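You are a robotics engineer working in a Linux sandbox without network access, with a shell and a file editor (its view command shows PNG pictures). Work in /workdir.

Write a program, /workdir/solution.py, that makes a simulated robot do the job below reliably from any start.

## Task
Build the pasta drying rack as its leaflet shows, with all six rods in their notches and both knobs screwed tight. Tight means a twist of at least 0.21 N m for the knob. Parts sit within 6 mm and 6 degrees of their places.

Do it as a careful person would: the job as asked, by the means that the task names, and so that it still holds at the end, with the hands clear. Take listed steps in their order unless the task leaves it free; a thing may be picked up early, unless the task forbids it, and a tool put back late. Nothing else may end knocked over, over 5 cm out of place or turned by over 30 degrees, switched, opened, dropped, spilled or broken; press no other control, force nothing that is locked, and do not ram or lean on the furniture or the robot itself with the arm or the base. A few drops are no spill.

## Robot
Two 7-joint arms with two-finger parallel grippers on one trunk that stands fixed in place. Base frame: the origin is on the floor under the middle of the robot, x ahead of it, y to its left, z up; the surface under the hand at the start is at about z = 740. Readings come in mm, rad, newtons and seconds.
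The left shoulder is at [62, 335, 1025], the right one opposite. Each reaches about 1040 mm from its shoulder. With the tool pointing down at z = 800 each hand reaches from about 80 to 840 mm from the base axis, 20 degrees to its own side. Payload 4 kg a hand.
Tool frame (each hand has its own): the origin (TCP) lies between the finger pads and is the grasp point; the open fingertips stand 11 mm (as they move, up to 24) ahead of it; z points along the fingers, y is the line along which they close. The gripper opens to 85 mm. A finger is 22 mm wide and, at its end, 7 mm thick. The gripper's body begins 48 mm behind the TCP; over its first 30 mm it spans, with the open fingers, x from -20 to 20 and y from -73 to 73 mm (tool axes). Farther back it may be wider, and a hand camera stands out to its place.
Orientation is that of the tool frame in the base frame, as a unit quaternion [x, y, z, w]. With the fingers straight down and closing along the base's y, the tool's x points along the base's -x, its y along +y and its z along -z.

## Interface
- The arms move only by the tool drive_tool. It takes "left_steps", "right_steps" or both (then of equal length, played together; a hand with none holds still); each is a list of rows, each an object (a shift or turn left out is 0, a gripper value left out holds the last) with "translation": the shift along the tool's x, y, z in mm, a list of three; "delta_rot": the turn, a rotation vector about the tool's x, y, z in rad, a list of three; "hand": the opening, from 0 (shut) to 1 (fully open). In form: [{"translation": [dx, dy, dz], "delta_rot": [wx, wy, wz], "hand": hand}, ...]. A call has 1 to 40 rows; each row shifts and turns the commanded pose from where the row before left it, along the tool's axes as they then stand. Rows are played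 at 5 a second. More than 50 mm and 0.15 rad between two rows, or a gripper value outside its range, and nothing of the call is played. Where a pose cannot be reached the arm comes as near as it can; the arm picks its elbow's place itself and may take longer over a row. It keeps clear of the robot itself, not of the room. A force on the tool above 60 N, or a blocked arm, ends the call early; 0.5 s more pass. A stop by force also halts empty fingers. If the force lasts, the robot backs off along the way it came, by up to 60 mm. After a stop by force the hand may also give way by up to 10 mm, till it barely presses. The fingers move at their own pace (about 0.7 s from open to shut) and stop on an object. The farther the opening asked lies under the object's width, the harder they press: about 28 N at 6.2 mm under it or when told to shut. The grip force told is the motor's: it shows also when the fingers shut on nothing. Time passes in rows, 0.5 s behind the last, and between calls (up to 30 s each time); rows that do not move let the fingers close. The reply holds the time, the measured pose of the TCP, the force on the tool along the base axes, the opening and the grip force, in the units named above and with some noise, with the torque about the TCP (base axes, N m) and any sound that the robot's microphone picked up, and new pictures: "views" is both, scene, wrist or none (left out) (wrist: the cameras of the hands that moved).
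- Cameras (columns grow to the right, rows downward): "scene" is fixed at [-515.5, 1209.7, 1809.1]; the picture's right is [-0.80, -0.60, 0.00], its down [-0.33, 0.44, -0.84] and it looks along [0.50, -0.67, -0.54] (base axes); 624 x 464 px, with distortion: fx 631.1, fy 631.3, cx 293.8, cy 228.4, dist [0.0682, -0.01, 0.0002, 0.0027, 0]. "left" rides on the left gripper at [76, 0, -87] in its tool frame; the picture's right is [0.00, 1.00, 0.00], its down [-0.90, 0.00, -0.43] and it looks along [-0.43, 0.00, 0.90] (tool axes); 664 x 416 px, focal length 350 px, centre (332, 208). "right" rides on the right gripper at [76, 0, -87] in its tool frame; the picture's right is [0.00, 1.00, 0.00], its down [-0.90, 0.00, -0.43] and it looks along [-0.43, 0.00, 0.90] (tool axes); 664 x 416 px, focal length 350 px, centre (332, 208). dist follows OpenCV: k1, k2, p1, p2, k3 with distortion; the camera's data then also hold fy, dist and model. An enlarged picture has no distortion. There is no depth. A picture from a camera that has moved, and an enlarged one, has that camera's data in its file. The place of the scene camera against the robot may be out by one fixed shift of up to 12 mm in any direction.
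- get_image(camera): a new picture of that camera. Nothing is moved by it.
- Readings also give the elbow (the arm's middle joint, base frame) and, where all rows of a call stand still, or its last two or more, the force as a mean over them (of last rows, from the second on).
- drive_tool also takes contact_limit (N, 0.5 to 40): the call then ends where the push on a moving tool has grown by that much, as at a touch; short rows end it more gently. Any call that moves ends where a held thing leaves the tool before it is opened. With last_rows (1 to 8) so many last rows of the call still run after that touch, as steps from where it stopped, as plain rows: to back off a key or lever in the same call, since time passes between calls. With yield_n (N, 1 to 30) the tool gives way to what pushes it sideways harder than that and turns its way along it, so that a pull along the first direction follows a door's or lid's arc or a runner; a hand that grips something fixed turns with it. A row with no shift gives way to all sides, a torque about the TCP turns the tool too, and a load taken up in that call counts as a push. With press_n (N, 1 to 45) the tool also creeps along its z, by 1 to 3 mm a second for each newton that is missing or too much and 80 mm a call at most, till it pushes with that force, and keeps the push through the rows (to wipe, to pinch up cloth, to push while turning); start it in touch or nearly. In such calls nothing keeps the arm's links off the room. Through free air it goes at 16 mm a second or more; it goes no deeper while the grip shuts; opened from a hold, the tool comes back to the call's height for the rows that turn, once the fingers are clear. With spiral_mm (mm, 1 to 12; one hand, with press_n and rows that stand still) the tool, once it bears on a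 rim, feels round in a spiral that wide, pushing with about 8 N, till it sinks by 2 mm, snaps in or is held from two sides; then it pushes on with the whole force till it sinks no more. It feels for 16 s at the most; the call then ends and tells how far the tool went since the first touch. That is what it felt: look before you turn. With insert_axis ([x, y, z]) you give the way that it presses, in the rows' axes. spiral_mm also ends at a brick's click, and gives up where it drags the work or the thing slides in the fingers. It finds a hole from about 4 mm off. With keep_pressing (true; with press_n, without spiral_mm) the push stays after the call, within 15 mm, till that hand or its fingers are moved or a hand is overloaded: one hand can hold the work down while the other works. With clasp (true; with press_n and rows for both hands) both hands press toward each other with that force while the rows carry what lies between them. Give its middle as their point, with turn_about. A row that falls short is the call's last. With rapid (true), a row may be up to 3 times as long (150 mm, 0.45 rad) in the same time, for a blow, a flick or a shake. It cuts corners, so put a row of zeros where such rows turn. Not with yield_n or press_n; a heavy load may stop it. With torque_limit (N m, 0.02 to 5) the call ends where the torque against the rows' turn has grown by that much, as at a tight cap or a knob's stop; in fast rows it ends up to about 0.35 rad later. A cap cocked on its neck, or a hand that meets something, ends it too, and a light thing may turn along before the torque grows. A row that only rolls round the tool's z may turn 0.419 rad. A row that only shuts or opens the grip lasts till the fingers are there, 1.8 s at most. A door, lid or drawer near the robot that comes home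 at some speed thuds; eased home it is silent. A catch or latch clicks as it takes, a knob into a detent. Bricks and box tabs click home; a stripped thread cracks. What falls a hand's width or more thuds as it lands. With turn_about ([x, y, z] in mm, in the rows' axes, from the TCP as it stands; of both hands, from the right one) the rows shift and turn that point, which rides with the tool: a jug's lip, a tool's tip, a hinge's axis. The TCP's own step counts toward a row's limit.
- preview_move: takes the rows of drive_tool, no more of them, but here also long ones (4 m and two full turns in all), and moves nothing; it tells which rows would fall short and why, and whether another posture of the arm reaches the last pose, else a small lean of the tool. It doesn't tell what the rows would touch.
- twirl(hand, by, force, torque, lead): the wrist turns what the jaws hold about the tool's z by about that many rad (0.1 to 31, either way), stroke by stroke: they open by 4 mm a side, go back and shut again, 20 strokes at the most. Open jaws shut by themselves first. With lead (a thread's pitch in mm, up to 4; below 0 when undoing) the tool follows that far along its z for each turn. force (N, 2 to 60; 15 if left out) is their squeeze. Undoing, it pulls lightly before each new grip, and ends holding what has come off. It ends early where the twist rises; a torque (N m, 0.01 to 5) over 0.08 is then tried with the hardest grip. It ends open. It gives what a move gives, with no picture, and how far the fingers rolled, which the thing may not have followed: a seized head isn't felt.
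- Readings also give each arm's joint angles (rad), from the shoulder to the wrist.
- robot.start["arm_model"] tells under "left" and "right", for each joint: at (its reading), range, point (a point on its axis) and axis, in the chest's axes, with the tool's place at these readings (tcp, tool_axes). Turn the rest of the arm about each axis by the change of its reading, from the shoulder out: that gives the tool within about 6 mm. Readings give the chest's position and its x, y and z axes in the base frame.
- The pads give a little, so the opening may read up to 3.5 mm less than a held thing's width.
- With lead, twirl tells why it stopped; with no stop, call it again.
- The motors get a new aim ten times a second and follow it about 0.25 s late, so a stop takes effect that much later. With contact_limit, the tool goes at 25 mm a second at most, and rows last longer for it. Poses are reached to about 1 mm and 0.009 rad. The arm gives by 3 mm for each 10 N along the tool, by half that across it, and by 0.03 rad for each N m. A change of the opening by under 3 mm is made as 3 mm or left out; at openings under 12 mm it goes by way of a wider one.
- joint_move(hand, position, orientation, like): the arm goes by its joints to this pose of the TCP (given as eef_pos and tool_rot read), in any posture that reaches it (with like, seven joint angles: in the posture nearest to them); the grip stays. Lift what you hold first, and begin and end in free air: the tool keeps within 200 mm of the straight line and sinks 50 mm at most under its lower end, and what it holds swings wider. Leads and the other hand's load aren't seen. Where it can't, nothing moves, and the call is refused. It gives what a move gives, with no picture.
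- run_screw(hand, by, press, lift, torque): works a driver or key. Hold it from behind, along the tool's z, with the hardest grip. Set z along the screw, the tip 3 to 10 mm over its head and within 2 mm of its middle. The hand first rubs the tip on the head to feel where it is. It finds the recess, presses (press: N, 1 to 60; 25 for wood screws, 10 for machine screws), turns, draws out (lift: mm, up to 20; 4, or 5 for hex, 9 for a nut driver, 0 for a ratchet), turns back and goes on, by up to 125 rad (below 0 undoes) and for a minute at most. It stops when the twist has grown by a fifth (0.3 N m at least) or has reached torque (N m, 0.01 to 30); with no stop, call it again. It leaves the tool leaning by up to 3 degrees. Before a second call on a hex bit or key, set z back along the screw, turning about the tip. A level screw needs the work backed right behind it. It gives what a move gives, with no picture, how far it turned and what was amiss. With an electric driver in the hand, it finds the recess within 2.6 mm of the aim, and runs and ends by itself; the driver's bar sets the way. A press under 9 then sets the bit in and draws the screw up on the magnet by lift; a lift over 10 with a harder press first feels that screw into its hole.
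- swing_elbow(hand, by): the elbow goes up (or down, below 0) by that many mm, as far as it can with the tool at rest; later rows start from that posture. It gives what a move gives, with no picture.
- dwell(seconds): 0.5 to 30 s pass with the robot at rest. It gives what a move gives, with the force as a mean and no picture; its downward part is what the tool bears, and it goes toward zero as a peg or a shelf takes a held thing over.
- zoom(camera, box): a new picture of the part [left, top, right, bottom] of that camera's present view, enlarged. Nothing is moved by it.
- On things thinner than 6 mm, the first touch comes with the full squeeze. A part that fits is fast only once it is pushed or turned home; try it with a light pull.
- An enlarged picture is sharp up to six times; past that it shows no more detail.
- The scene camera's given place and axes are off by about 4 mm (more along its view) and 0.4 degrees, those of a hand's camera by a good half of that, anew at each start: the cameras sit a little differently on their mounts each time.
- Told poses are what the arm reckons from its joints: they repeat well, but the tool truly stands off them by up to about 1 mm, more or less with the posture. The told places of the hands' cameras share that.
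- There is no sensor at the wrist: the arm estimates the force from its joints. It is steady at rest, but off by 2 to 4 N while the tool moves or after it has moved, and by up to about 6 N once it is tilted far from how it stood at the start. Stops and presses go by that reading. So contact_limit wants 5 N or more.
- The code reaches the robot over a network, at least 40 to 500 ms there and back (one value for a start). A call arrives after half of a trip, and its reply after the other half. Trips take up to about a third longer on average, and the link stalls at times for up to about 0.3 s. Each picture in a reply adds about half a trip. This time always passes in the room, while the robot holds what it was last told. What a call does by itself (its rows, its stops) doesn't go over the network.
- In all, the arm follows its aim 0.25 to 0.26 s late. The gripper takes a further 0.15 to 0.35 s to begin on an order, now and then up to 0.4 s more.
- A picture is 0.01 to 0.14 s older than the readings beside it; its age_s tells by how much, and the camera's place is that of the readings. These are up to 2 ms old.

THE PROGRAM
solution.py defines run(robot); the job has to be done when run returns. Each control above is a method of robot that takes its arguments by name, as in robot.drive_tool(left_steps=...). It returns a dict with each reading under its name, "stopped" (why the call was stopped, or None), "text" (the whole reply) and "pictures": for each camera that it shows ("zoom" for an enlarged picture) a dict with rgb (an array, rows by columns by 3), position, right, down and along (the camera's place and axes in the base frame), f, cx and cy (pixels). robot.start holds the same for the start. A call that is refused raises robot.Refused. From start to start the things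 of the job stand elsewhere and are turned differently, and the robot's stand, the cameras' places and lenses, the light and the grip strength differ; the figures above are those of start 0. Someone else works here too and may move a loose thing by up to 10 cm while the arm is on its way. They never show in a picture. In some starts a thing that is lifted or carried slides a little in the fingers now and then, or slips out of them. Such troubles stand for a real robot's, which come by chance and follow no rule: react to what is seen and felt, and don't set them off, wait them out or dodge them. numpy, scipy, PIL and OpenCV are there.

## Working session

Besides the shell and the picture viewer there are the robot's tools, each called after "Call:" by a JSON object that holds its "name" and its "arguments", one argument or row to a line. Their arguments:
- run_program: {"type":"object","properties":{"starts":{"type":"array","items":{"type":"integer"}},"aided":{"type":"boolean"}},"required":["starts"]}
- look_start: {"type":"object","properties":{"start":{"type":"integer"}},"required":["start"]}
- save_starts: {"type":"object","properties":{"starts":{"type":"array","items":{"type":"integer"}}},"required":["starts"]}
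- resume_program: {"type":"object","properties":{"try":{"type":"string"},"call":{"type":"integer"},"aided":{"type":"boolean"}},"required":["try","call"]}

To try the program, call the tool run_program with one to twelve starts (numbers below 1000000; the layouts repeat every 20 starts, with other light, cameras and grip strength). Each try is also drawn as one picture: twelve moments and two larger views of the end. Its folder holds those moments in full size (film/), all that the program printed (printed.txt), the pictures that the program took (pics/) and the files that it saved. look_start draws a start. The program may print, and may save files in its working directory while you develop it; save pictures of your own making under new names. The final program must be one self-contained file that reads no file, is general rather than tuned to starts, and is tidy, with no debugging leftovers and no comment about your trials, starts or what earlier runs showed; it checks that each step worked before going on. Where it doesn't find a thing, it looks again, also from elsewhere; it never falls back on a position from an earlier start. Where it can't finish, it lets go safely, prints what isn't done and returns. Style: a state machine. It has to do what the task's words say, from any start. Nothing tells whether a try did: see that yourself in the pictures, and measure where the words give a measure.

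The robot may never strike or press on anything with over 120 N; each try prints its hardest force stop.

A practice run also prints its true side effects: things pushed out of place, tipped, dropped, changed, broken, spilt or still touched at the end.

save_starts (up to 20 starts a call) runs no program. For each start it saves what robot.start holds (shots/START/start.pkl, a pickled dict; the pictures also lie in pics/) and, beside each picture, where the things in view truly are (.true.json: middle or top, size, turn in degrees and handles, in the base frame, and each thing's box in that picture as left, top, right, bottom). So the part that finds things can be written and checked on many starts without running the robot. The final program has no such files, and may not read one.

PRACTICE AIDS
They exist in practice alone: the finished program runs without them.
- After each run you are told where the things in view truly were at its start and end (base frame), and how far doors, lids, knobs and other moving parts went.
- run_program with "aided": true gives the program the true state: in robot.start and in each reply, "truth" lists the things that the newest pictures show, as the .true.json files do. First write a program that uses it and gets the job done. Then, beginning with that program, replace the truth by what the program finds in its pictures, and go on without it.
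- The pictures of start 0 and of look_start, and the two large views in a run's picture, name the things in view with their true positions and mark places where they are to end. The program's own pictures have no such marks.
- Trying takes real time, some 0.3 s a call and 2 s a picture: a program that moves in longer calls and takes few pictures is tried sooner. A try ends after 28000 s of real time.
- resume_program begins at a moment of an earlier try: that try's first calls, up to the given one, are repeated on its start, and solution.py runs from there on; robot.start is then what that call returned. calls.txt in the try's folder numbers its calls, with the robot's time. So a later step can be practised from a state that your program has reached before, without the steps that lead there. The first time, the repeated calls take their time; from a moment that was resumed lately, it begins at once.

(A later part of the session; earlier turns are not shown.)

Call:
{"name": "run_program", "arguments": {
  "starts": [56,57,58,59,60,61,62,63,64,65,66,67],
  "aided": true
}}

```text
start 56: the program ran to its end; ended at 2122 s after 1023 calls; force stops 0; side effects: none; picture: runs/021_start56/film.png
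truly, at the start (base frame, mm): rack base middle [405.0, 135.0, 767.0], turned -150.0 degrees; post middle [446.0, 355.0, 764.0], turned 90.0 degrees; notched arm middle [343.0, 569.0, 761.0], turned -1.0 degrees; keeper strip middle [494.0, -163.0, 763.0], turned 179.0 degrees; post middle [446.0, 417.0, 764.0], turned 90.0 degrees; notched arm middle [527.0, 597.0, 758.0], turned 98.0 degrees; keeper strip middle [539.0, -164.0, 763.0], turned 179.0 degrees; rod middle [265.0, -161.0, 764.0], turned -91.0 degrees; rod middle [302.0, -161.0, 764.0], turned -91.0 degrees; rod middle [339.0, -162.0, 764.0], turned -91.0 degrees; rod middle [376.0, -162.0, 764.0], turned -91.0 degrees; rod middle [413.0, -162.0, 764.0], turned -91.0 degrees; rod middle [450.0, -163.0, 764.0], turned -91.0 degrees; knob middle [508.0, 519.0, 760.0], turned -132.0 degrees; knob middle [495.0, 463.0, 760.0], turned 14.0 degrees; pasta rack leaflet middle [736.0, 180.0, 873.0], turned -104.0 degrees
truly, at the end (base frame, mm): rack base middle [405.0, 137.0, 767.0], turned -150.0 degrees; post middle [305.0, 79.0, 870.0], turned -149.0 degrees; notched arm middle [306.0, 79.0, 949.0], turned 32.0 degrees; keeper strip middle [306.0, 79.0, 965.0], turned 32.0 degrees; post middle [504.0, 194.0, 870.0], turned 30.0 degrees; notched arm middle [504.0, 194.0, 949.0], turned -149.0 degrees; keeper strip middle [504.0, 194.0, 965.0], turned -149.0 degrees; rod middle [419.0, 113.0, 953.0], turned -150.0 degrees; rod middle [390.0, 161.0, 953.0], turned -150.0 degrees; rod middle [437.0, 84.0, 953.0], turned 30.0 degrees; rod middle [373.0, 190.0, 953.0], turned -150.0 degrees; rod middle [356.0, 220.0, 953.0], turned -150.0 degrees; rod middle [455.0, 55.0, 953.0], turned 30.0 degrees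; knob middle [306.0, 79.0, 980.0], turned -172.0 degrees; knob middle [504.0, 194.0, 980.0], turned -128.0 degrees
561 ALIGN: the notched arm slipped out of the left hand
1134 ALIGN: the rod slipped out of the left hand
2122 The rack is built and both knobs are tight.

start 57: the program ran to its end; ended at 2845 s after 1361 calls; force stops 0; side effects: rack base is still touched; picture: runs/021_start57/film.png
truly, at the start (base frame, mm): rack base middle [411.0, 36.0, 767.0], turned -92.0 degrees; post middle [440.0, 248.0, 764.0], turned 93.0 degrees; notched arm middle [436.0, 378.0, 761.0], turned -87.0 degrees; keeper strip middle [507.0, -255.0, 763.0], turned -180.0 degrees; post middle [437.0, 310.0, 764.0], turned 93.0 degrees; notched arm middle [445.0, 474.0, 761.0], turned -101.0 degrees; keeper strip middle [552.0, -255.0, 763.0], turned -180.0 degrees; rod middle [278.0, -255.0, 764.0], turned -90.0 degrees; rod middle [315.0, -255.0, 764.0], turned -90.0 degrees; rod middle [352.0, -255.0, 764.0], turned -90.0 degrees; rod middle [389.0, -255.0, 764.0], turned -90.0 degrees; rod middle [426.0, -255.0, 764.0], turned -90.0 degrees; rod middle [463.0, -255.0, 764.0], turned -90.0 degrees; knob middle [282.0, 367.0, 760.0], turned -41.0 degrees; knob middle [283.0, 449.0, 760.0], turned 143.0 degrees; rod board middle [419.0, -255.0, 753.0], turned -90.0 degrees
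truly, at the end (base frame, mm): rack base middle [209.0, 35.0, 767.0], turned 66.0 degrees; post middle [305.0, 118.0, 812.0], turned -117.0 degrees; notched arm middle [139.0, -61.0, 856.0], turned 62.0 degrees; keeper strip middle [234.0, 154.0, 863.0], turned -116.0 degrees; post middle [197.0, -92.0, 813.0], turned 62.0 degrees; notched arm middle [246.0, 148.0, 855.0], turned -116.0 degrees; keeper strip middle [128.0, -55.0, 865.0], turned -118.0 degrees; rod middle [142.0, 67.0, 777.0], turned 63.0 degrees; rod middle [236.0, 20.0, 938.0], turned 63.0 degrees; rod middle [219.0, 28.0, 909.0], turned 63.0 degrees; rod middle [159.0, 59.0, 805.0], turned 63.0 degrees; rod middle [175.0, 51.0, 834.0], turned 63.0 degrees; rod middle [201.0, 35.0, 881.0], turned 63.0 degrees; knob middle [117.0, -49.0, 873.0], turned -66.0 degrees; knob middle [222.0, 159.0, 871.0], turned -104.0 degrees
1948 ALIGN: a notched arm of the rack is not where it was
2112 ALIGN: the rod slipped out of the left hand
2282 ALIGN: a notched arm of the rack is not where it was
2431 PICK: the fingers missed the rod
2566 PICK: the fingers missed the rod
2686 APPROACH: the rod is not where it was
2832 PICK: the fingers missed the rod
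2845 Not done: rod (6)

start 58: the program ran to its end; ended at 1843 s after 966 calls; force stops 0; side effects: none; picture: runs/021_start58/film.png
truly, at the start (base frame, mm): rack base middle [478.0, 165.0, 767.0], turned 0.0 degrees; post middle [546.0, 305.0, 764.0], turned 90.0 degrees; notched arm middle [428.0, 426.0, 761.0], turned 88.0 degrees; keeper strip middle [616.0, -269.0, 763.0], turned 180.0 degrees; post middle [546.0, 367.0, 764.0], turned 90.0 degrees; notched arm middle [549.0, 499.0, 761.0], turned -90.0 degrees; keeper strip middle [661.0, -270.0, 763.0], turned 180.0 degrees; rod middle [387.0, -267.0, 764.0], turned -90.0 degrees; rod middle [424.0, -268.0, 764.0], turned -90.0 degrees; rod middle [461.0, -268.0, 764.0], turned -90.0 degrees; rod middle [498.0, -268.0, 764.0], turned -90.0 degrees; rod middle [535.0, -269.0, 764.0], turned -90.0 degrees; rod middle [572.0, -269.0, 764.0], turned -90.0 degrees; knob middle [332.0, 492.0, 755.0], turned -84.0 degrees; knob middle [371.0, 296.0, 760.0], turned -150.0 degrees; rod board middle [528.0, -269.0, 753.0], turned -90.0 degrees
truly, at the end (base frame, mm): rack base middle [469.0, 162.0, 767.0], turned -1.0 degrees; post middle [354.0, 164.0, 870.0], turned 179.0 degrees; notched arm middle [354.0, 164.0, 949.0], turned -1.0 degrees; keeper strip middle [616.0, -269.0, 763.0], turned 180.0 degrees; post middle [584.0, 160.0, 870.0], turned -1.0 degrees; notched arm middle [584.0, 160.0, 949.0], turned 179.0 degrees; keeper strip middle [661.0, -270.0, 763.0], turned 180.0 degrees; rod middle [387.0, -268.0, 764.0], turned -91.0 degrees; rod middle [424.0, -268.0, 764.0], turned -90.0 degrees; rod middle [461.0, -268.0, 764.0], turned -90.0 degrees; rod middle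 [498.0, -268.0, 764.0], turned -90.0 degrees; rod middle [535.0, -269.0, 764.0], turned -90.0 degrees; rod middle [572.0, -269.0, 764.0], turned -90.0 degrees; knob middle [332.0, 492.0, 755.0], turned -84.0 degrees; knob middle [371.0, 296.0, 760.0], turned -150.0 degrees
265 CHECK: the base is not where it was
518 ALIGN: a post of the rack is not where it was
649 APPROACH: the notched arm is not where it was
849 ALIGN: a notched arm of the rack is not where it was
1019 ALIGN: a notched arm of the rack is not where it was
1176 ALIGN: a notched arm of the rack is not where it was
1334 ALIGN: a notched arm of the rack is not where it was
1496 ALIGN: a notched arm of the rack is not where it was
1651 ALIGN: a notched arm of the rack is not where it was
1813 ALIGN: a notched arm of the rack is not where it was
1843 Not done: rod (6), keeper strip (2), knob (2)

start 59: the program ran to its end; ended at 1718 s after 921 calls; force stops 0; side effects: none; picture: runs/021_start59/film.png
truly, at the start (base frame, mm): rack base middle [397.0, 180.0, 767.0], turned 174.0 degrees; post middle [426.0, 368.0, 764.0], turned 88.0 degrees; notched arm middle [433.0, 497.0, 761.0], turned -92.0 degrees; keeper strip middle [500.0, -134.0, 763.0], turned -177.0 degrees; post middle [428.0, 429.0, 764.0], turned 88.0 degrees; notched arm middle [435.0, 561.0, 761.0], turned -92.0 degrees; keeper strip middle [545.0, -132.0, 763.0], turned -177.0 degrees; rod middle [271.0, -144.0, 764.0], turned -87.0 degrees; rod middle [308.0, -143.0, 764.0], turned -87.0 degrees; rod middle [345.0, -141.0, 764.0], turned -87.0 degrees; rod middle [382.0, -139.0, 764.0], turned -87.0 degrees; rod middle [419.0, -138.0, 764.0], turned -87.0 degrees; rod middle [456.0, -136.0, 764.0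], turned -87.0 degrees; knob middle [247.0, 572.0, 760.0], turned -168.0 degrees; knob middle [261.0, 454.0, 760.0], turned -84.0 degrees; pasta rack leaflet middle [707.0, 125.0, 873.0], turned -96.0 degrees
truly, at the end (base frame, mm): rack base middle [397.0, 179.0, 767.0], turned 174.0 degrees; post middle [512.0, 168.0, 870.0], turned -6.0 degrees; notched arm middle [512.0, 169.0, 949.0], turned 175.0 degrees; keeper strip middle [512.0, 169.0, 965.0], turned 175.0 degrees; post middle [283.0, 191.0, 870.0], turned 176.0 degrees; notched arm middle [283.0, 191.0, 949.0], turned -3.0 degrees; keeper strip middle [283.0, 191.0, 965.0], turned -4.0 degrees; rod middle [391.0, 84.0, 953.0], turned -6.0 degrees; rod middle [406.0, 275.0, 953.0], turned -6.0 degrees; rod middle [393.0, 118.0, 953.0], turned -6.0 degrees; rod middle [402.0, 242.0, 953.0], turned -6.0 degrees; rod middle [399.0, 208.0, 953.0], turned -6.0 degrees; rod middle [395.0, 152.0, 953.0], turned -6.0 degrees; knob middle [512.0, 168.0, 980.0], turned -164.0 degrees; knob middle [283.0, 191.0, 980.0], turned 152.0 degrees
1718 The rack is built and both knobs are tight.

start 60: the program ran to its end; ended at 1671 s after 887 calls; force stops 0; side effects: none; picture: runs/021_start60/film.png
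truly, at the start (base frame, mm): rack base middle [403.0, 39.0, 767.0], turned -166.0 degrees; post middle [446.0, 255.0, 764.0], turned 90.0 degrees; notched arm middle [449.0, 385.0, 761.0], turned -90.0 degrees; keeper strip middle [497.0, -256.0, 763.0], turned 177.0 degrees; post middle [446.0, 317.0, 764.0], turned 90.0 degrees; notched arm middle [435.0, 463.0, 761.0], turned 71.0 degrees; keeper strip middle [542.0, -258.0, 763.0], turned 177.0 degrees; rod middle [268.0, -246.0, 764.0], turned -93.0 degrees; rod middle [305.0, -247.0, 764.0], turned -93.0 degrees; rod middle [342.0, -249.0, 764.0], turned -93.0 degrees; rod middle [379.0, -251.0, 764.0], turned -93.0 degrees; rod middle [416.0, -253.0, 764.0], turned -93.0 degrees; rod middle [453.0, -254.0, 764.0], turned -93.0 degrees; knob middle [265.0, 431.0, 760.0], turned -77.0 degrees; knob middle [245.0, 215.0, 752.0], turned 122.0 degrees; rod board middle [409.0, -252.0, 753.0], turned -93.0 degrees
truly, at the end (base frame, mm): rack base middle [403.0, 36.0, 767.0], turned -165.0 degrees; post middle [514.0, 65.0, 870.0], turned 15.0 degrees; notched arm middle [292.0, 8.0, 949.0], turned 15.0 degrees; keeper strip middle [496.0, -256.0, 763.0], turned 177.0 degrees; post middle [292.0, 8.0, 870.0], turned -165.0 degrees; notched arm middle [514.0, 65.0, 949.0], turned -165.0 degrees; keeper strip middle [541.0, -258.0, 763.0], turned 177.0 degrees; rod middle [388.0, 97.0, 953.0], turned 14.0 degrees; rod middle [304.0, -247.0, 764.0], turned -93.0 degrees; rod middle [341.0, -249.0, 764.0], turned -93.0 degrees; rod middle [378.0, -251.0, 764.0], turned -93.0 degrees; rod middle [396.0, 64.0, 953.0], turned -166.0 degrees; rod middle [410.0, 10.0, 953.0], turned -165.0 degrees; knob middle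 [265.0, 431.0, 760.0], turned -77.0 degrees; knob middle [245.0, 215.0, 752.0], turned 122.0 degrees
702 CHOOSE: no rod can be gripped so that it reaches its place
870 CHOOSE: no rod can be gripped so that it reaches its place
1033 CHOOSE: no rod can be gripped so that it reaches its place
1183 CHOOSE: no rod can be gripped so that it reaches its place
1338 CHOOSE: no rod can be gripped so that it reaches its place
1486 CHOOSE: no rod can be gripped so that it reaches its place
1658 CHOOSE: no rod can be gripped so that it reaches its place
1671 Not done: rod (3), keeper strip (2), knob (2)

start 61: the program ran to its end; ended at 1751 s after 992 calls; force stops 0; side effects: none; picture: runs/021_start61/film.png
truly, at the start (base frame, mm): rack base middle [417.0, 122.0, 767.0], turned -88.0 degrees; post middle [446.0, 355.0, 764.0], turned 90.0 degrees; notched arm middle [449.0, 485.0, 761.0], turned -90.0 degrees; keeper strip middle [493.0, -178.0, 763.0], turned -175.0 degrees; post middle [446.0, 417.0, 764.0], turned 90.0 degrees; notched arm middle [449.0, 549.0, 761.0], turned -90.0 degrees; keeper strip middle [538.0, -174.0, 763.0], turned -175.0 degrees; rod middle [265.0, -196.0, 764.0], turned -85.0 degrees; rod middle [301.0, -193.0, 764.0], turned -85.0 degrees; rod middle [338.0, -190.0, 764.0], turned -85.0 degrees; rod middle [375.0, -187.0, 764.0], turned -85.0 degrees; rod middle [412.0, -184.0, 764.0], turned -85.0 degrees; rod middle [449.0, -181.0, 764.0], turned -85.0 degrees; knob middle [243.0, 527.0, 755.0], turned -12.0 degrees; knob middle [259.0, 409.0, 760.0], turned 91.0 degrees; pasta rack leaflet middle [738.0, 164.0, 873.0], turned -89.0 degrees
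truly, at the end (base frame, mm): rack base middle [417.0, 122.0, 767.0], turned -88.0 degrees; post middle [413.0, 237.0, 870.0], turned -87.0 degrees; notched arm middle [413.0, 237.0, 949.0], turned -86.0 degrees; keeper strip middle [422.0, 7.0, 965.0], turned 93.0 degrees; post middle [422.0, 7.0, 870.0], turned 92.0 degrees; notched arm middle [422.0, 7.0, 949.0], turned 93.0 degrees; keeper strip middle [413.0, 237.0, 965.0], turned 94.0 degrees; rod middle [390.0, 122.0, 953.0], turned 92.0 degrees; rod middle [445.0, 126.0, 953.0], turned 92.0 degrees; rod middle [513.0, 128.0, 953.0], turned 92.0 degrees; rod middle [322.0, 117.0, 953.0], turned -88.0 degrees; rod middle [479.0, 128.0, 953.0], turned 92.0 degrees; rod middle [356.0, 120.0, 953.0], turned -88.0 degrees; knob middle [422.0, 7.0, 980.0], turned -156.0 degrees; knob middle [413.0, 237.0, 980.0], turned -65.0 degrees
1751 The rack is built and both knobs are tight.

start 62: the program ran to its end; ended at 1859 s after 964 calls; force stops 0; side effects: none; picture: runs/021_start62/film.png
truly, at the start (base frame, mm): rack base middle [396.0, 149.0, 767.0], turned -105.0 degrees; post middle [444.0, 361.0, 764.0], turned 92.0 degrees; notched arm middle [441.0, 491.0, 761.0], turned -88.0 degrees; keeper strip middle [516.0, -228.0, 763.0], turned 178.0 degrees; post middle [441.0, 423.0, 764.0], turned 92.0 degrees; notched arm middle [363.0, 587.0, 761.0], turned 93.0 degrees; keeper strip middle [561.0, -229.0, 763.0], turned 178.0 degrees; rod middle [287.0, -219.0, 764.0], turned -92.0 degrees; rod middle [324.0, -221.0, 764.0], turned -92.0 degrees; rod middle [361.0, -222.0, 764.0], turned -92.0 degrees; rod middle [398.0, -223.0, 764.0], turned -92.0 degrees; rod middle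 [435.0, -225.0, 764.0], turned -92.0 degrees; rod middle [472.0, -226.0, 764.0], turned -92.0 degrees; knob middle [299.0, 375.0, 760.0], turned -174.0 degrees; knob middle [251.0, 413.0, 760.0], turned 1.0 degrees; pasta rack leaflet middle [728.0, 134.0, 873.0], turned -93.0 degrees
truly, at the end (base frame, mm): rack base middle [396.0, 149.0, 767.0], turned -105.0 degrees; post middle [367.0, 38.0, 870.0], turned -105.0 degrees; notched arm middle [367.0, 38.0, 949.0], turned 76.0 degrees; keeper strip middle [367.0, 38.0, 965.0], turned -104.0 degrees; post middle [425.0, 260.0, 870.0], turned -104.0 degrees; notched arm middle [425.0, 261.0, 949.0], turned -103.0 degrees; keeper strip middle [425.0, 260.0, 965.0], turned -103.0 degrees; rod middle [457.0, 134.0, 953.0], turned 75.0 degrees; rod middle [336.0, 164.0, 953.0], turned -105.0 degrees; rod middle [424.0, 143.0, 953.0], turned 75.0 degrees; rod middle [490.0, 126.0, 953.0], turned 75.0 degrees; rod middle [303.0, 171.0, 953.0], turned -105.0 degrees; rod middle [370.0, 156.0, 953.0], turned 75.0 degrees; knob middle [425.0, 260.0, 980.0], turned 142.0 degrees; knob middle [367.0, 38.0, 980.0], turned -37.0 degrees
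1859 The rack is built and both knobs are tight.

start 63: the program ran to its end; ended at 2225 s after 1493 calls; force stops 0; side effects: none; picture: runs/021_start63/film.png
truly, at the start (base frame, mm): rack base middle [436.0, 143.0, 767.0], turned -84.0 degrees; post middle [446.0, 355.0, 764.0], turned 90.0 degrees; notched arm middle [449.0, 485.0, 761.0], turned -90.0 degrees; keeper strip middle [501.0, -165.0, 763.0], turned 179.0 degrees; post middle [446.0, 417.0, 764.0], turned 90.0 degrees; notched arm middle [240.0, 556.0, 757.0], turned -174.0 degrees; keeper strip middle [546.0, -165.0, 763.0], turned 179.0 degrees; rod middle [272.0, -161.0, 764.0], turned -91.0 degrees; rod middle [309.0, -161.0, 764.0], turned -91.0 degrees; rod middle [346.0, -162.0, 764.0], turned -91.0 degrees; rod middle [383.0, -163.0, 764.0], turned -91.0 degrees; rod middle [420.0, -163.0, 764.0], turned -91.0 degrees; rod middle [457.0, -164.0, 764.0], turned -91.0 degrees; knob middle [283.0, 340.0, 760.0], turned 66.0 degrees; knob middle [520.0, 602.0, 755.0], turned 172.0 degrees; pasta rack leaflet middle [721.0, 177.0, 873.0], turned -89.0 degrees
truly, at the end (base frame, mm): rack base middle [436.0, 143.0, 767.0], turned -84.0 degrees; post middle [424.0, 257.0, 870.0], turned -84.0 degrees; notched arm middle [449.0, 28.0, 949.0], turned 96.0 degrees; keeper strip middle [500.0, -165.0, 763.0], turned 179.0 degrees; post middle [448.0, 28.0, 870.0], turned 96.0 degrees; notched arm middle [424.0, 257.0, 949.0], turned -85.0 degrees; keeper strip middle [545.0, -165.0, 763.0], turned 179.0 degrees; rod middle [498.0, 149.0, 953.0], turned 96.0 degrees; rod middle [408.0, 137.0, 953.0], turned 96.0 degrees; rod middle [375.0, 137.0, 953.0],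 turned 96.0 degrees; rod middle [402.0, -162.0, 764.0], turned -91.0 degrees; rod middle [464.0, 146.0, 953.0], turned -84.0 degrees; rod middle [382.0, -159.0, 764.0], turned 89.0 degrees; knob middle [283.0, 340.0, 760.0], turned 66.0 degrees; knob middle [520.0, 602.0, 755.0], turned 172.0 degrees
885 INSERT: the rod doesn't go in
1324 INSERT: the rod doesn't go in
1505 CHOOSE: no rod can be gripped so that it reaches its place
1652 CHOOSE: no rod can be gripped so that it reaches its place
1732 CHOOSE: no rod can be gripped so that it reaches its place
1890 CHOOSE: no rod can be gripped so that it reaches its place
2022 CHOOSE: no rod can be gripped so that it reaches its place
2095 CHOOSE: no rod can be gripped so that it reaches its place
2185 CHOOSE: no rod can be gripped so that it reaches its place
2225 Not done: rod (2), keeper strip (2), knob (2)

start 64: the program ran to its end; ended at 2321 s after 1077 calls; force stops 0; side effects: none; picture: runs/021_start64/film.png
truly, at the start (base frame, mm): rack base middle [386.0, 133.0, 767.0], turned 163.0 degrees; post middle [431.0, 362.0, 764.0], turned 88.0 degrees; notched arm middle [438.0, 492.0, 761.0], turned -92.0 degrees; keeper strip middle [506.0, -185.0, 763.0], turned 180.0 degrees; post middle [433.0, 424.0, 764.0], turned 88.0 degrees; notched arm middle [348.0, 594.0, 761.0], turned 92.0 degrees; keeper strip middle [551.0, -185.0, 763.0], turned 180.0 degrees; rod middle [277.0, -184.0, 764.0], turned -90.0 degrees; rod middle [314.0, -184.0, 764.0], turned -90.0 degrees; rod middle [351.0, -184.0, 764.0], turned -90.0 degrees; rod middle [388.0, -184.0, 764.0], turned -90.0 degrees; rod middle [425.0, -184.0, 764.0], turned -90.0 degrees; rod middle [462.0, -184.0, 764.0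], turned -90.0 degrees; knob middle [285.0, 399.0, 760.0], turned 25.0 degrees; knob middle [235.0, 311.0, 755.0], turned -170.0 degrees; rod board middle [418.0, -184.0, 753.0], turned -90.0 degrees
truly, at the end (base frame, mm): rack base middle [386.0, 133.0, 767.0], turned 164.0 degrees; post middle [495.0, 100.0, 870.0], turned 164.0 degrees; notched arm middle [495.0, 100.0, 949.0], turned 165.0 degrees; keeper strip middle [276.0, 165.0, 965.0], turned -16.0 degrees; post middle [276.0, 165.0, 870.0], turned 164.0 degrees; notched arm middle [276.0, 165.0, 949.0], turned -15.0 degrees; keeper strip middle [495.0, 100.0, 965.0], turned 164.0 degrees; rod middle [361.0, 40.0, 953.0], turned -17.0 degrees; rod middle [412.0, 225.0, 953.0], turned -17.0 degrees; rod middle [402.0, 193.0, 953.0], turned -17.0 degrees; rod middle [369.0, 73.0, 953.0], turned -17.0 degrees; rod middle [393.0, 160.0, 953.0], turned -17.0 degrees; rod middle [378.0, 106.0, 953.0], turned -17.0 degrees; knob middle [495.0, 101.0, 980.0], turned 94.0 degrees; knob middle [276.0, 165.0, 980.0], turned 51.0 degrees
1722 LAY_DOWN: the knob slipped out of the left hand
2321 The rack is built and both knobs are tight.

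start 65: the program ran to its end; ended at 1754 s after 947 calls; force stops 0; side effects: none; picture: runs/021_start65/film.png
truly, at the start (base frame, mm): rack base middle [445.0, 125.0, 767.0], turned -163.0 degrees; post middle [496.0, 305.0, 764.0], turned 90.0 degrees; notched arm middle [499.0, 435.0, 761.0], turned -90.0 degrees; keeper strip middle [541.0, -162.0, 763.0], turned -178.0 degrees; post middle [496.0, 367.0, 764.0], turned 90.0 degrees; notched arm middle [545.0, 523.0, 761.0], turned -68.0 degrees; keeper strip middle [586.0, -160.0, 763.0], turned -178.0 degrees; rod middle [312.0, -171.0, 764.0], turned -88.0 degrees; rod middle [349.0, -170.0, 764.0], turned -88.0 degrees; rod middle [386.0, -168.0, 764.0], turned -88.0 degrees; rod middle [423.0, -167.0, 764.0], turned -88.0 degrees; rod middle [460.0, -165.0, 764.0], turned -88.0 degrees; rod middle [497.0, -164.0, 764.0], turned -88.0 degrees; knob middle [285.0, 299.0, 755.0], turned -84.0 degrees; knob middle [366.0, 522.0, 760.0], turned -76.0 degrees; rod board middle [453.0, -165.0, 753.0], turned -88.0 degrees
truly, at the end (base frame, mm): rack base middle [445.0, 125.0, 767.0], turned -163.0 degrees; post middle [335.0, 92.0, 870.0], turned -163.0 degrees; notched arm middle [335.0, 92.0, 949.0], turned 17.0 degrees; keeper strip middle [555.0, 159.0, 965.0], turned 17.0 degrees; post middle [555.0, 159.0, 870.0], turned 17.0 degrees; notched arm middle [555.0, 159.0, 949.0], turned -163.0 degrees; keeper strip middle [592.0, -158.0, 763.0], turned -177.0 degrees; rod middle [453.0, 99.0, 953.0], turned 17.0 degrees; rod middle [464.0, 66.0, 953.0], turned -163.0 degrees; rod middle [416.0, 217.0, 953.0], turned 17.0 degrees; rod middle [474.0, 34.0, 953.0],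 turned -163.0 degrees; rod middle [437.0, 152.0, 953.0], turned -163.0 degrees; rod middle [428.0, 185.0, 953.0], turned -163.0 degrees; knob middle [285.0, 299.0, 755.0], turned -84.0 degrees; knob middle [366.0, 522.0, 760.0], turned -76.0 degrees
1077 ALIGN: the keeper strip slipped out of the right hand
1148 CHOOSE: no keeper strip can be gripped so that it reaches its place
1307 CHOOSE: no keeper strip can be gripped so that it reaches its place
1379 CHOOSE: no keeper strip can be gripped so that it reaches its place
1483 CHOOSE: no keeper strip can be gripped so that it reaches its place
1629 CHOOSE: no keeper strip can be gripped so that it reaches its place
1712 CHOOSE: no keeper strip can be gripped so that it reaches its place
1753 Not done: keeper strip (1), knob (2)

start 66: the program ran to its end; ended at 1403 s after 686 calls; force stops 0; side effects: none; picture: runs/021_start66/film.png
truly, at the start (base frame, mm): rack base middle [456.0, 164.0, 767.0], turned 29.0 degrees; post middle [496.0, 355.0, 764.0], turned 90.0 degrees; notched arm middle [499.0, 485.0, 761.0], turned -90.0 degrees; keeper strip middle [548.0, -167.0, 763.0], turned 177.0 degrees; post middle [496.0, 417.0, 764.0], turned 90.0 degrees; notched arm middle [503.0, 588.0, 761.0], turned -120.0 degrees; keeper strip middle [593.0, -169.0, 763.0], turned 177.0 degrees; rod middle [319.0, -155.0, 764.0], turned -93.0 degrees; rod middle [356.0, -157.0, 764.0], turned -93.0 degrees; rod middle [393.0, -159.0, 764.0], turned -93.0 degrees; rod middle [430.0, -161.0, 764.0], turned -93.0 degrees; rod middle [467.0, -163.0, 764.0], turned -93.0 degrees; rod middle [504.0, -164.0, 764.0], turned -93.0 degrees; knob middle [305.0, 606.0, 755.0], turned 8.0 degrees;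 knob middle [347.0, 483.0, 760.0], turned -34.0 degrees; pasta rack leaflet middle [751.0, 220.0, 873.0], turned -93.0 degrees
truly, at the end (base frame, mm): rack base middle [417.0, 295.0, 824.0], turned -83.0 degrees; post middle [518.0, 423.0, 791.0], turned 96.0 degrees; notched arm middle [499.0, 485.0, 761.0], turned -90.0 degrees; keeper strip middle [548.0, -167.0, 763.0], turned 177.0 degrees; post middle [533.0, 195.0, 781.0], turned -83.0 degrees; notched arm middle [503.0, 588.0, 761.0], turned -120.0 degrees; keeper strip middle [593.0, -169.0, 763.0], turned 177.0 degrees; rod middle [319.0, -155.0, 764.0], turned -93.0 degrees; rod middle [356.0, -157.0, 764.0], turned -93.0 degrees; rod middle [393.0, -159.0, 764.0], turned -93.0 degrees; rod middle [430.0, -161.0, 764.0], turned -93.0 degrees; rod middle [467.0, -163.0, 764.0], turned -93.0 degrees; rod middle [504.0, -164.0, 764.0], turned -93.0 degrees; knob middle [305.0, 606.0, 755.0], turned 8.0 degrees; knob middle [347.0, 483.0, 760.0], turned -34.0 degrees
272 PICK: the fingers missed the post
954 INSERT: the post doesn't go in
1054 SURVEY: the base is not in sight
1131 SURVEY: the base is not in sight
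1215 SURVEY: the base is not in sight
1293 SURVEY: the base is not in sight
1380 SURVEY: the base is not in sight
1402 Not done: post (1), notched arm (2), rod (6), keeper strip (2), knob (2)

start 67: the program ran to its end; ended at 2037 s after 1005 calls; force stops 0; side effects: none; picture: runs/021_start67/film.png
truly, at the start (base frame, mm): rack base middle [432.0, 129.0, 767.0], turned -94.0 degrees; post middle [437.0, 346.0, 764.0], turned 89.0 degrees; notched arm middle [442.0, 476.0, 761.0], turned -91.0 degrees; keeper strip middle [487.0, -195.0, 763.0], turned 178.0 degrees; post middle [438.0, 408.0, 764.0], turned 89.0 degrees; notched arm middle [383.0, 559.0, 761.0], turned 111.0 degrees; keeper strip middle [532.0, -196.0, 763.0], turned 178.0 degrees; rod middle [258.0, -189.0, 764.0], turned -92.0 degrees; rod middle [295.0, -190.0, 764.0], turned -92.0 degrees; rod middle [332.0, -191.0, 764.0], turned -92.0 degrees; rod middle [369.0, -192.0, 764.0], turned -92.0 degrees; rod middle [406.0, -193.0, 764.0], turned -92.0 degrees; rod middle [443.0, -194.0, 764.0], turned -92.0 degrees; knob middle [287.0, 303.0, 755.0], turned -180.0 degrees; knob middle [250.0, 452.0, 760.0], turned -17.0 degrees; rod board middle [399.0, -193.0, 753.0], turned -92.0 degrees
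truly, at the end (base frame, mm): rack base middle [431.0, 129.0, 767.0], turned -94.0 degrees; post middle [440.0, 244.0, 870.0], turned -94.0 degrees; notched arm middle [422.0, 15.0, 949.0], turned 86.0 degrees; keeper strip middle [422.0, 15.0, 965.0], turned -94.0 degrees; post middle [422.0, 15.0, 870.0], turned 85.0 degrees; notched arm middle [440.0, 244.0, 949.0], turned -93.0 degrees; keeper strip middle [440.0, 244.0, 965.0], turned -93.0 degrees; rod middle [404.0, 131.0, 953.0], turned 86.0 degrees; rod middle [459.0, 126.0, 953.0], turned 86.0 degrees; rod middle [493.0, 125.0, 953.0], turned -94.0 degrees; rod middle [370.0, 133.0, 953.0], turned 86.0 degrees; rod middle [527.0, 121.0, 953.0], turned -94.0 degrees; rod middle [336.0, 136.0, 953.0], turned 86.0 degrees; knob middle [440.0, 244.0, 980.0], turned 153.0 degrees; knob middle [422.0, 15.0, 980.0], turned -162.0 degrees
2037 The rack is built and both knobs are tight.
```

```bash
cd /workdir
grep -n "STATE\|## mis\|FOUND" runs/021_start57/log.txt | sed -n '1,400p' | awk '{print}' | cut -c1-200 | tail -n 130
```

```text
424: 732.2 ## misfit check rod [0.5 0.2] [472.6  32.9 954.4] ([473.0, 34.0, 953.0], -92.0, 11)
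425: 732.2 STATE choose call 443
426: 732.2 STATE approach call 443 rod left tilt 0/0 [351.7, -255.7, 763.6] [-179.9, -0.0, 90.6] -> [349.8, 36.7, 953.6] [178.4, -0.1, 90.0]
434: 743.4 STATE pick call 450
442: 763.5 STATE align call 465
462: 781.4 STATE insert call 477
468: 796.4 STATE check call 489
474: 801.8 ## misfit check rod [0.3 0.3] [349.3  37.8 954.1] ([350.0, 39.0, 953.0], -92.0, 11)
475: 801.8 STATE choose call 494
476: 801.8 STATE approach call 494 rod left tilt 0/0 [277.9, -256.1, 764.3] [-179.9, 0.0, 89.9] -> [507.7, 32.7, 953.1] [178.4, -0.1, 90.0]
483: 812.0 STATE pick call 501
491: 828.3 STATE align call 512
511: 847.3 STATE insert call 524
518: 867.1 STATE check call 540
524: 871.9 ## misfit check rod [0.7 0.3] [506.6  31.7 954.4] ([507.0, 33.0, 953.0], -92.0, 11)
525: 871.9 STATE choose call 545
526: 871.9 STATE approach call 545 rod left tilt 0/0 [314.6, -255.6, 765.6] [-179.9, 0.0, 90.0] -> [315.5, 37.6, 953.5] [178.4, -0.1, 90.0]
532: 881.5 STATE pick call 552
540: 897.9 STATE align call 563
560: 915.5 STATE insert call 575
566: 934.6 STATE check call 591
572: 939.2 ## misfit check rod [3.  0.2] [315.7  36.3 953.5] ([316.0, 39.0, 953.0], -92.0, 11)
573: 939.2 STATE choose call 596
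574: 939.2 STATE review call 596
581: 959.7 ## misfit review rod [3.7 0.1] [440.   32.8 951.2] ([439.0, 35.0, 953.0], -92.0, 11)
583: 959.7 ## misfit review rod [3.  0.2] [383.7  38.  951.5] ([384.0, 36.0, 953.0], -92.0, 11)
585: 959.7 ## misfit review rod [2.3 0.8] [473.7  33.4 951.9] ([473.0, 34.0, 953.0], -92.0, 11)
587: 959.7 ## misfit review rod [3.2 0.3] [349.3  39.6 951.7] ([350.0, 38.0, 953.0], -92.0, 11)
589: 959.7 ## misfit review rod [1.6 0.3] [507.7  33.6 952.8] ([507.0, 33.0, 953.0], -92.0, 11)
591: 959.7 ## misfit review rod [3.2 0.2] [315.1  36.8 952.3] ([316.0, 39.0, 953.0], -92.0, 11)
592: 959.7 STATE choose call 607
593: 959.7 STATE approach call 607 keeper strip right tilt 1/0 [507.1, -254.9, 763.8] [0.0, 1.8, -0.3] -> [408.6, -79.4, 964.6] [-91.6, 0.0, -0.1]
604: 976.5 STATE pick call 617
611: 992.0 STATE align call 628
631:1014.1 STATE insert call 641
638:1026.0 STATE check call 650
645:1030.7 ## misfit check keeper strip [0.9 0.6] [407.8 -79.7 965. ] ([407.0, -79.0, 965.0], 88.0, 0)
646:1030.7 STATE choose call 655
647:1030.7 STATE approach call 655 keeper strip right tilt 1/0 [551.8, -254.1, 763.9] [-0.0, 1.9, 0.1] -> [415.8, 150.5, 963.8] [-91.6, 0.0, -0.1]
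653:1041.8 STATE pick call 662
660:1056.9 STATE align call 673
683:1087.4 STATE insert call 688
689:1103.1 STATE check call 701
696:1107.8 ## misfit check keeper strip [0.6 0.5] [415.3 150.9 964.8] ([415.0, 151.0, 965.0], 88.0, 0)
697:1107.8 STATE choose call 706
715:1156.4 STATE approach call 728 knob left tilt 15/15 [282.9, 448.4, 760.0] [8.2, 0.3, 0.2] -> [450.0, 400.0, 760.0] [-30.0, 0.0, 0.0]
722:1195.6 STATE pick call 737
730:1211.2 STATE lay_down call 748
740:1226.0 STATE choose call 757
741:1226.0 STATE approach call 757 knob left tilt 0/0 [450.2, 399.5, 760.9] [-30.0, -0.3, -0.3] -> [408.0, -79.6, 979.3] [-1.6, 0.1, 0.0]
746:1233.2 STATE pick call 763
754:1248.8 STATE align call 774
775:1269.9 STATE insert call 787
783:1286.1 STATE screw call 801
794:1496.2 STATE check call 821
800:1500.9 ## misfit check knob [2.4 0.3] [406.4 -79.  981. ] ([407.0, -79.0, 980.0], 111.0, 0)
801:1500.9 STATE choose call 826
802:1500.9 STATE approach call 826 knob right tilt 14/15 [282.4, 367.0, 759.9] [-86.0, -0.1, 0.1] -> [450.0, 300.0, 760.0] [-150.0, 0.0, 0.0]
810:1529.2 STATE pick call 836
818:1544.5 STATE lay_down call 847
827:1560.3 STATE choose call 856
828:1560.3 STATE approach call 856 knob left tilt 0/0 [450.0, 300.7, 761.9] [-150.0, -0.2, -0.2] -> [415.5, 151.0, 979.0] [133.4, -0.1, 0.0]
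837:1584.0 STATE pick call 867
844:1603.5 STATE align call 882
863:1621.9 STATE insert call 894
870:1638.3 STATE screw call 908
881:1843.4 STATE check call 928
887:1848.0 ## misfit check knob [0.8 0.8] [414.6 151.6 981.5] ([415.0, 151.0, 980.0], 156.0, 0)
888:1848.0 STATE choose call 933
889:1848.0 STATE review call 933
898:1871.5 ## misfit review rod [3.3 0.2] [439.2  35.1 952.7] ([439.0, 36.0, 953.0], -92.0, 11)
900:1871.5 ## misfit review rod [4.9 0.1] [383.6  37.1 951.1] ([383.0, 37.0, 953.0], -92.0, 11)
902:1871.5 ## misfit review rod [3.3 0.2] [473.4  34.  952.5] ([473.0, 35.0, 953.0], -92.0, 11)
904:1871.5 ## misfit review rod [5.  0.1] [349.3  38.4 951.2] ([349.0, 36.0, 953.0], -92.0, 11)
906:1871.5 ## misfit review rod [3.2 0.2] [507.5  32.8 952.5] ([507.0, 33.0, 953.0], -92.0, 11)
908:1871.5 ## misfit review rod [5.1 0.6] [314.9  36.7 952.2] ([315.0, 36.0, 953.0], -92.0, 11)
914:1871.5 ## misfit review knob [2.4 1.1] [407.6 -79.5 979.3] ([407.0, -79.0, 980.0], 110.0, 0)
916:1871.5 ## misfit review knob [2.9 1.7] [414.8 151.3 979.2] ([415.0, 151.0, 980.0], 156.0, 0)
917:1871.5 STATE choose call 945
932:1904.2 ## misfit choose rod [13.3  0.1] [349.6  51.4 953. ] ([349.0, 36.0, 953.0], -92.0, 11)
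933:1904.2 STATE approach call 964 rod right tilt 0/0 [315.4, 36.6, 953.1] [178.1, 0.0, 90.0] -> [350.5, 37.7, 955.3] [178.4, -0.1, 90.0]
942:1924.0 STATE pick call 974
949:1939.5 STATE align call 985
962:1947.8 STATE recover call 992
965:1951.1 STATE lay_down call 994
978:1967.8 STATE choose call 1005
979:1967.8 STATE survey call 1005
1013:2036.5 FOUND 82s 11 built; 2 trays; base [235.1, 45.1, 795.4] [89.0, 0.4, 0.0]
1019:2036.5 STATE choose call 1039
1020:2036.5 STATE approach call 1039 rod left tilt 13/19 [296.5, 19.7, 970.0] [-179.0, 0.0, 83.2] -> [263.3, 45.7, 955.4] [-1.0, 0.0, 89.6]
1026:2084.2 STATE pick call 1048
1034:2099.5 STATE align call 1059
1039:2112.1 STATE recover call 1062
1042:2114.8 STATE survey call 1064
1081:2198.4 FOUND 95s 10 built; 2 trays; base [209.0, 34.5, 795.1] [65.1, -0.0, -0.2]
1086:2198.4 STATE choose call 1101
1087:2198.4 STATE approach call 1101 rod right tilt 8/0 [238.0, 39.0, 980.8] [153.2, 0.0, 98.5] -> [234.0, 22.8, 955.2] [155.1, 0.2, 90.0]
1100:2255.9 STATE pick call 1116
1108:2270.8 STATE align call 1127
1122:2282.5 STATE recover call 1135
1124:2285.8 STATE lay_down call 1137
1133:2304.6 STATE choose call 1146
1134:2304.6 STATE survey call 1146
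1162:2366.8 FOUND 90s 9 built; 2 trays; base [209.6, 34.5, 795.8] [65.1, 0.1, 0.0]
1167:2366.8 STATE choose call 1176
1168:2366.8 ## misfit choose rod [12.6  9.7] [232.2  31.1 965.8] ([234.0, 21.0, 968.0], 63.0, 14)
1169:2366.8 STATE approach call 1176 rod right tilt 9/0 [232.2, 31.1, 965.8] [152.7, -0.0, 99.5] -> [510.0, 140.0, 746.0] [120.0, 0.0, 90.0]
1177:2418.7 STATE pick call 1187
1182:2430.6 STATE recover call 1195
1184:2436.9 STATE survey call 1199
1212:2500.3 FOUND 84s 9 built; 2 trays; base [209.2, 34.6, 798.3] [65.3, -0.2, -0.1]
1216:2500.3 STATE choose call 1230
1217:2500.3 ## misfit choose rod [12.4  1.5] [233.7  18.2 970.4] ([234.0, 21.0, 968.0], 63.0, 14)
1218:2500.3 STATE approach call 1230 rod right tilt 0/0 [233.7, 18.2, 970.4] [153.5, 0.0, 90.1] -> [234.1, 22.5, 958.3] [155.3, 0.1, 89.8]
1228:2554.4 STATE pick call 1242
1233:2566.2 STATE recover call 1250
1235:2572.2 STATE survey call 1254
1263:2633.6 FOUND 85s 9 built; 2 trays; base [208.5, 35.4, 795.5] [65.3, 0.7, -0.2]
1268:2633.6 STATE choose call 1285
1269:2633.6 STATE approach call 1285 rod right tilt 3/0 [229.2, 249.6, 972.3] [-179.8, 0.0, 86.9] -> [234.2, 25.8, 955.6] [155.3, 0.2, 90.7]
1279:2685.7 STATE recover call 1296
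1281:2689.0 STATE survey call 1298
1314:2764.9 FOUND 99s 8 built; 2 trays; base [208.7, 35.4, 797.3] [65.4, 0.4, -0.1]
1318:2764.9 STATE choose call 1332
1319:2764.9 ## misfit choose rod [14.1  1.7] [229.8  34.8 967.1] ([234.0, 21.0, 968.0], 63.0, 14)
1320:2764.9 STATE approach call 1332 rod left tilt 0/0 [229.8, 34.8, 967.1] [153.5, -0.0, 90.0] -> [234.4, 24.7, 957.3] [-24.6, -0.1, 89.6]
1332:2820.5 STATE pick call 1346
1337:2832.1 STATE recover call 1354
1338:2838.0 STATE survey call 1358
1339:2838.0 STATE finish call 1358
```

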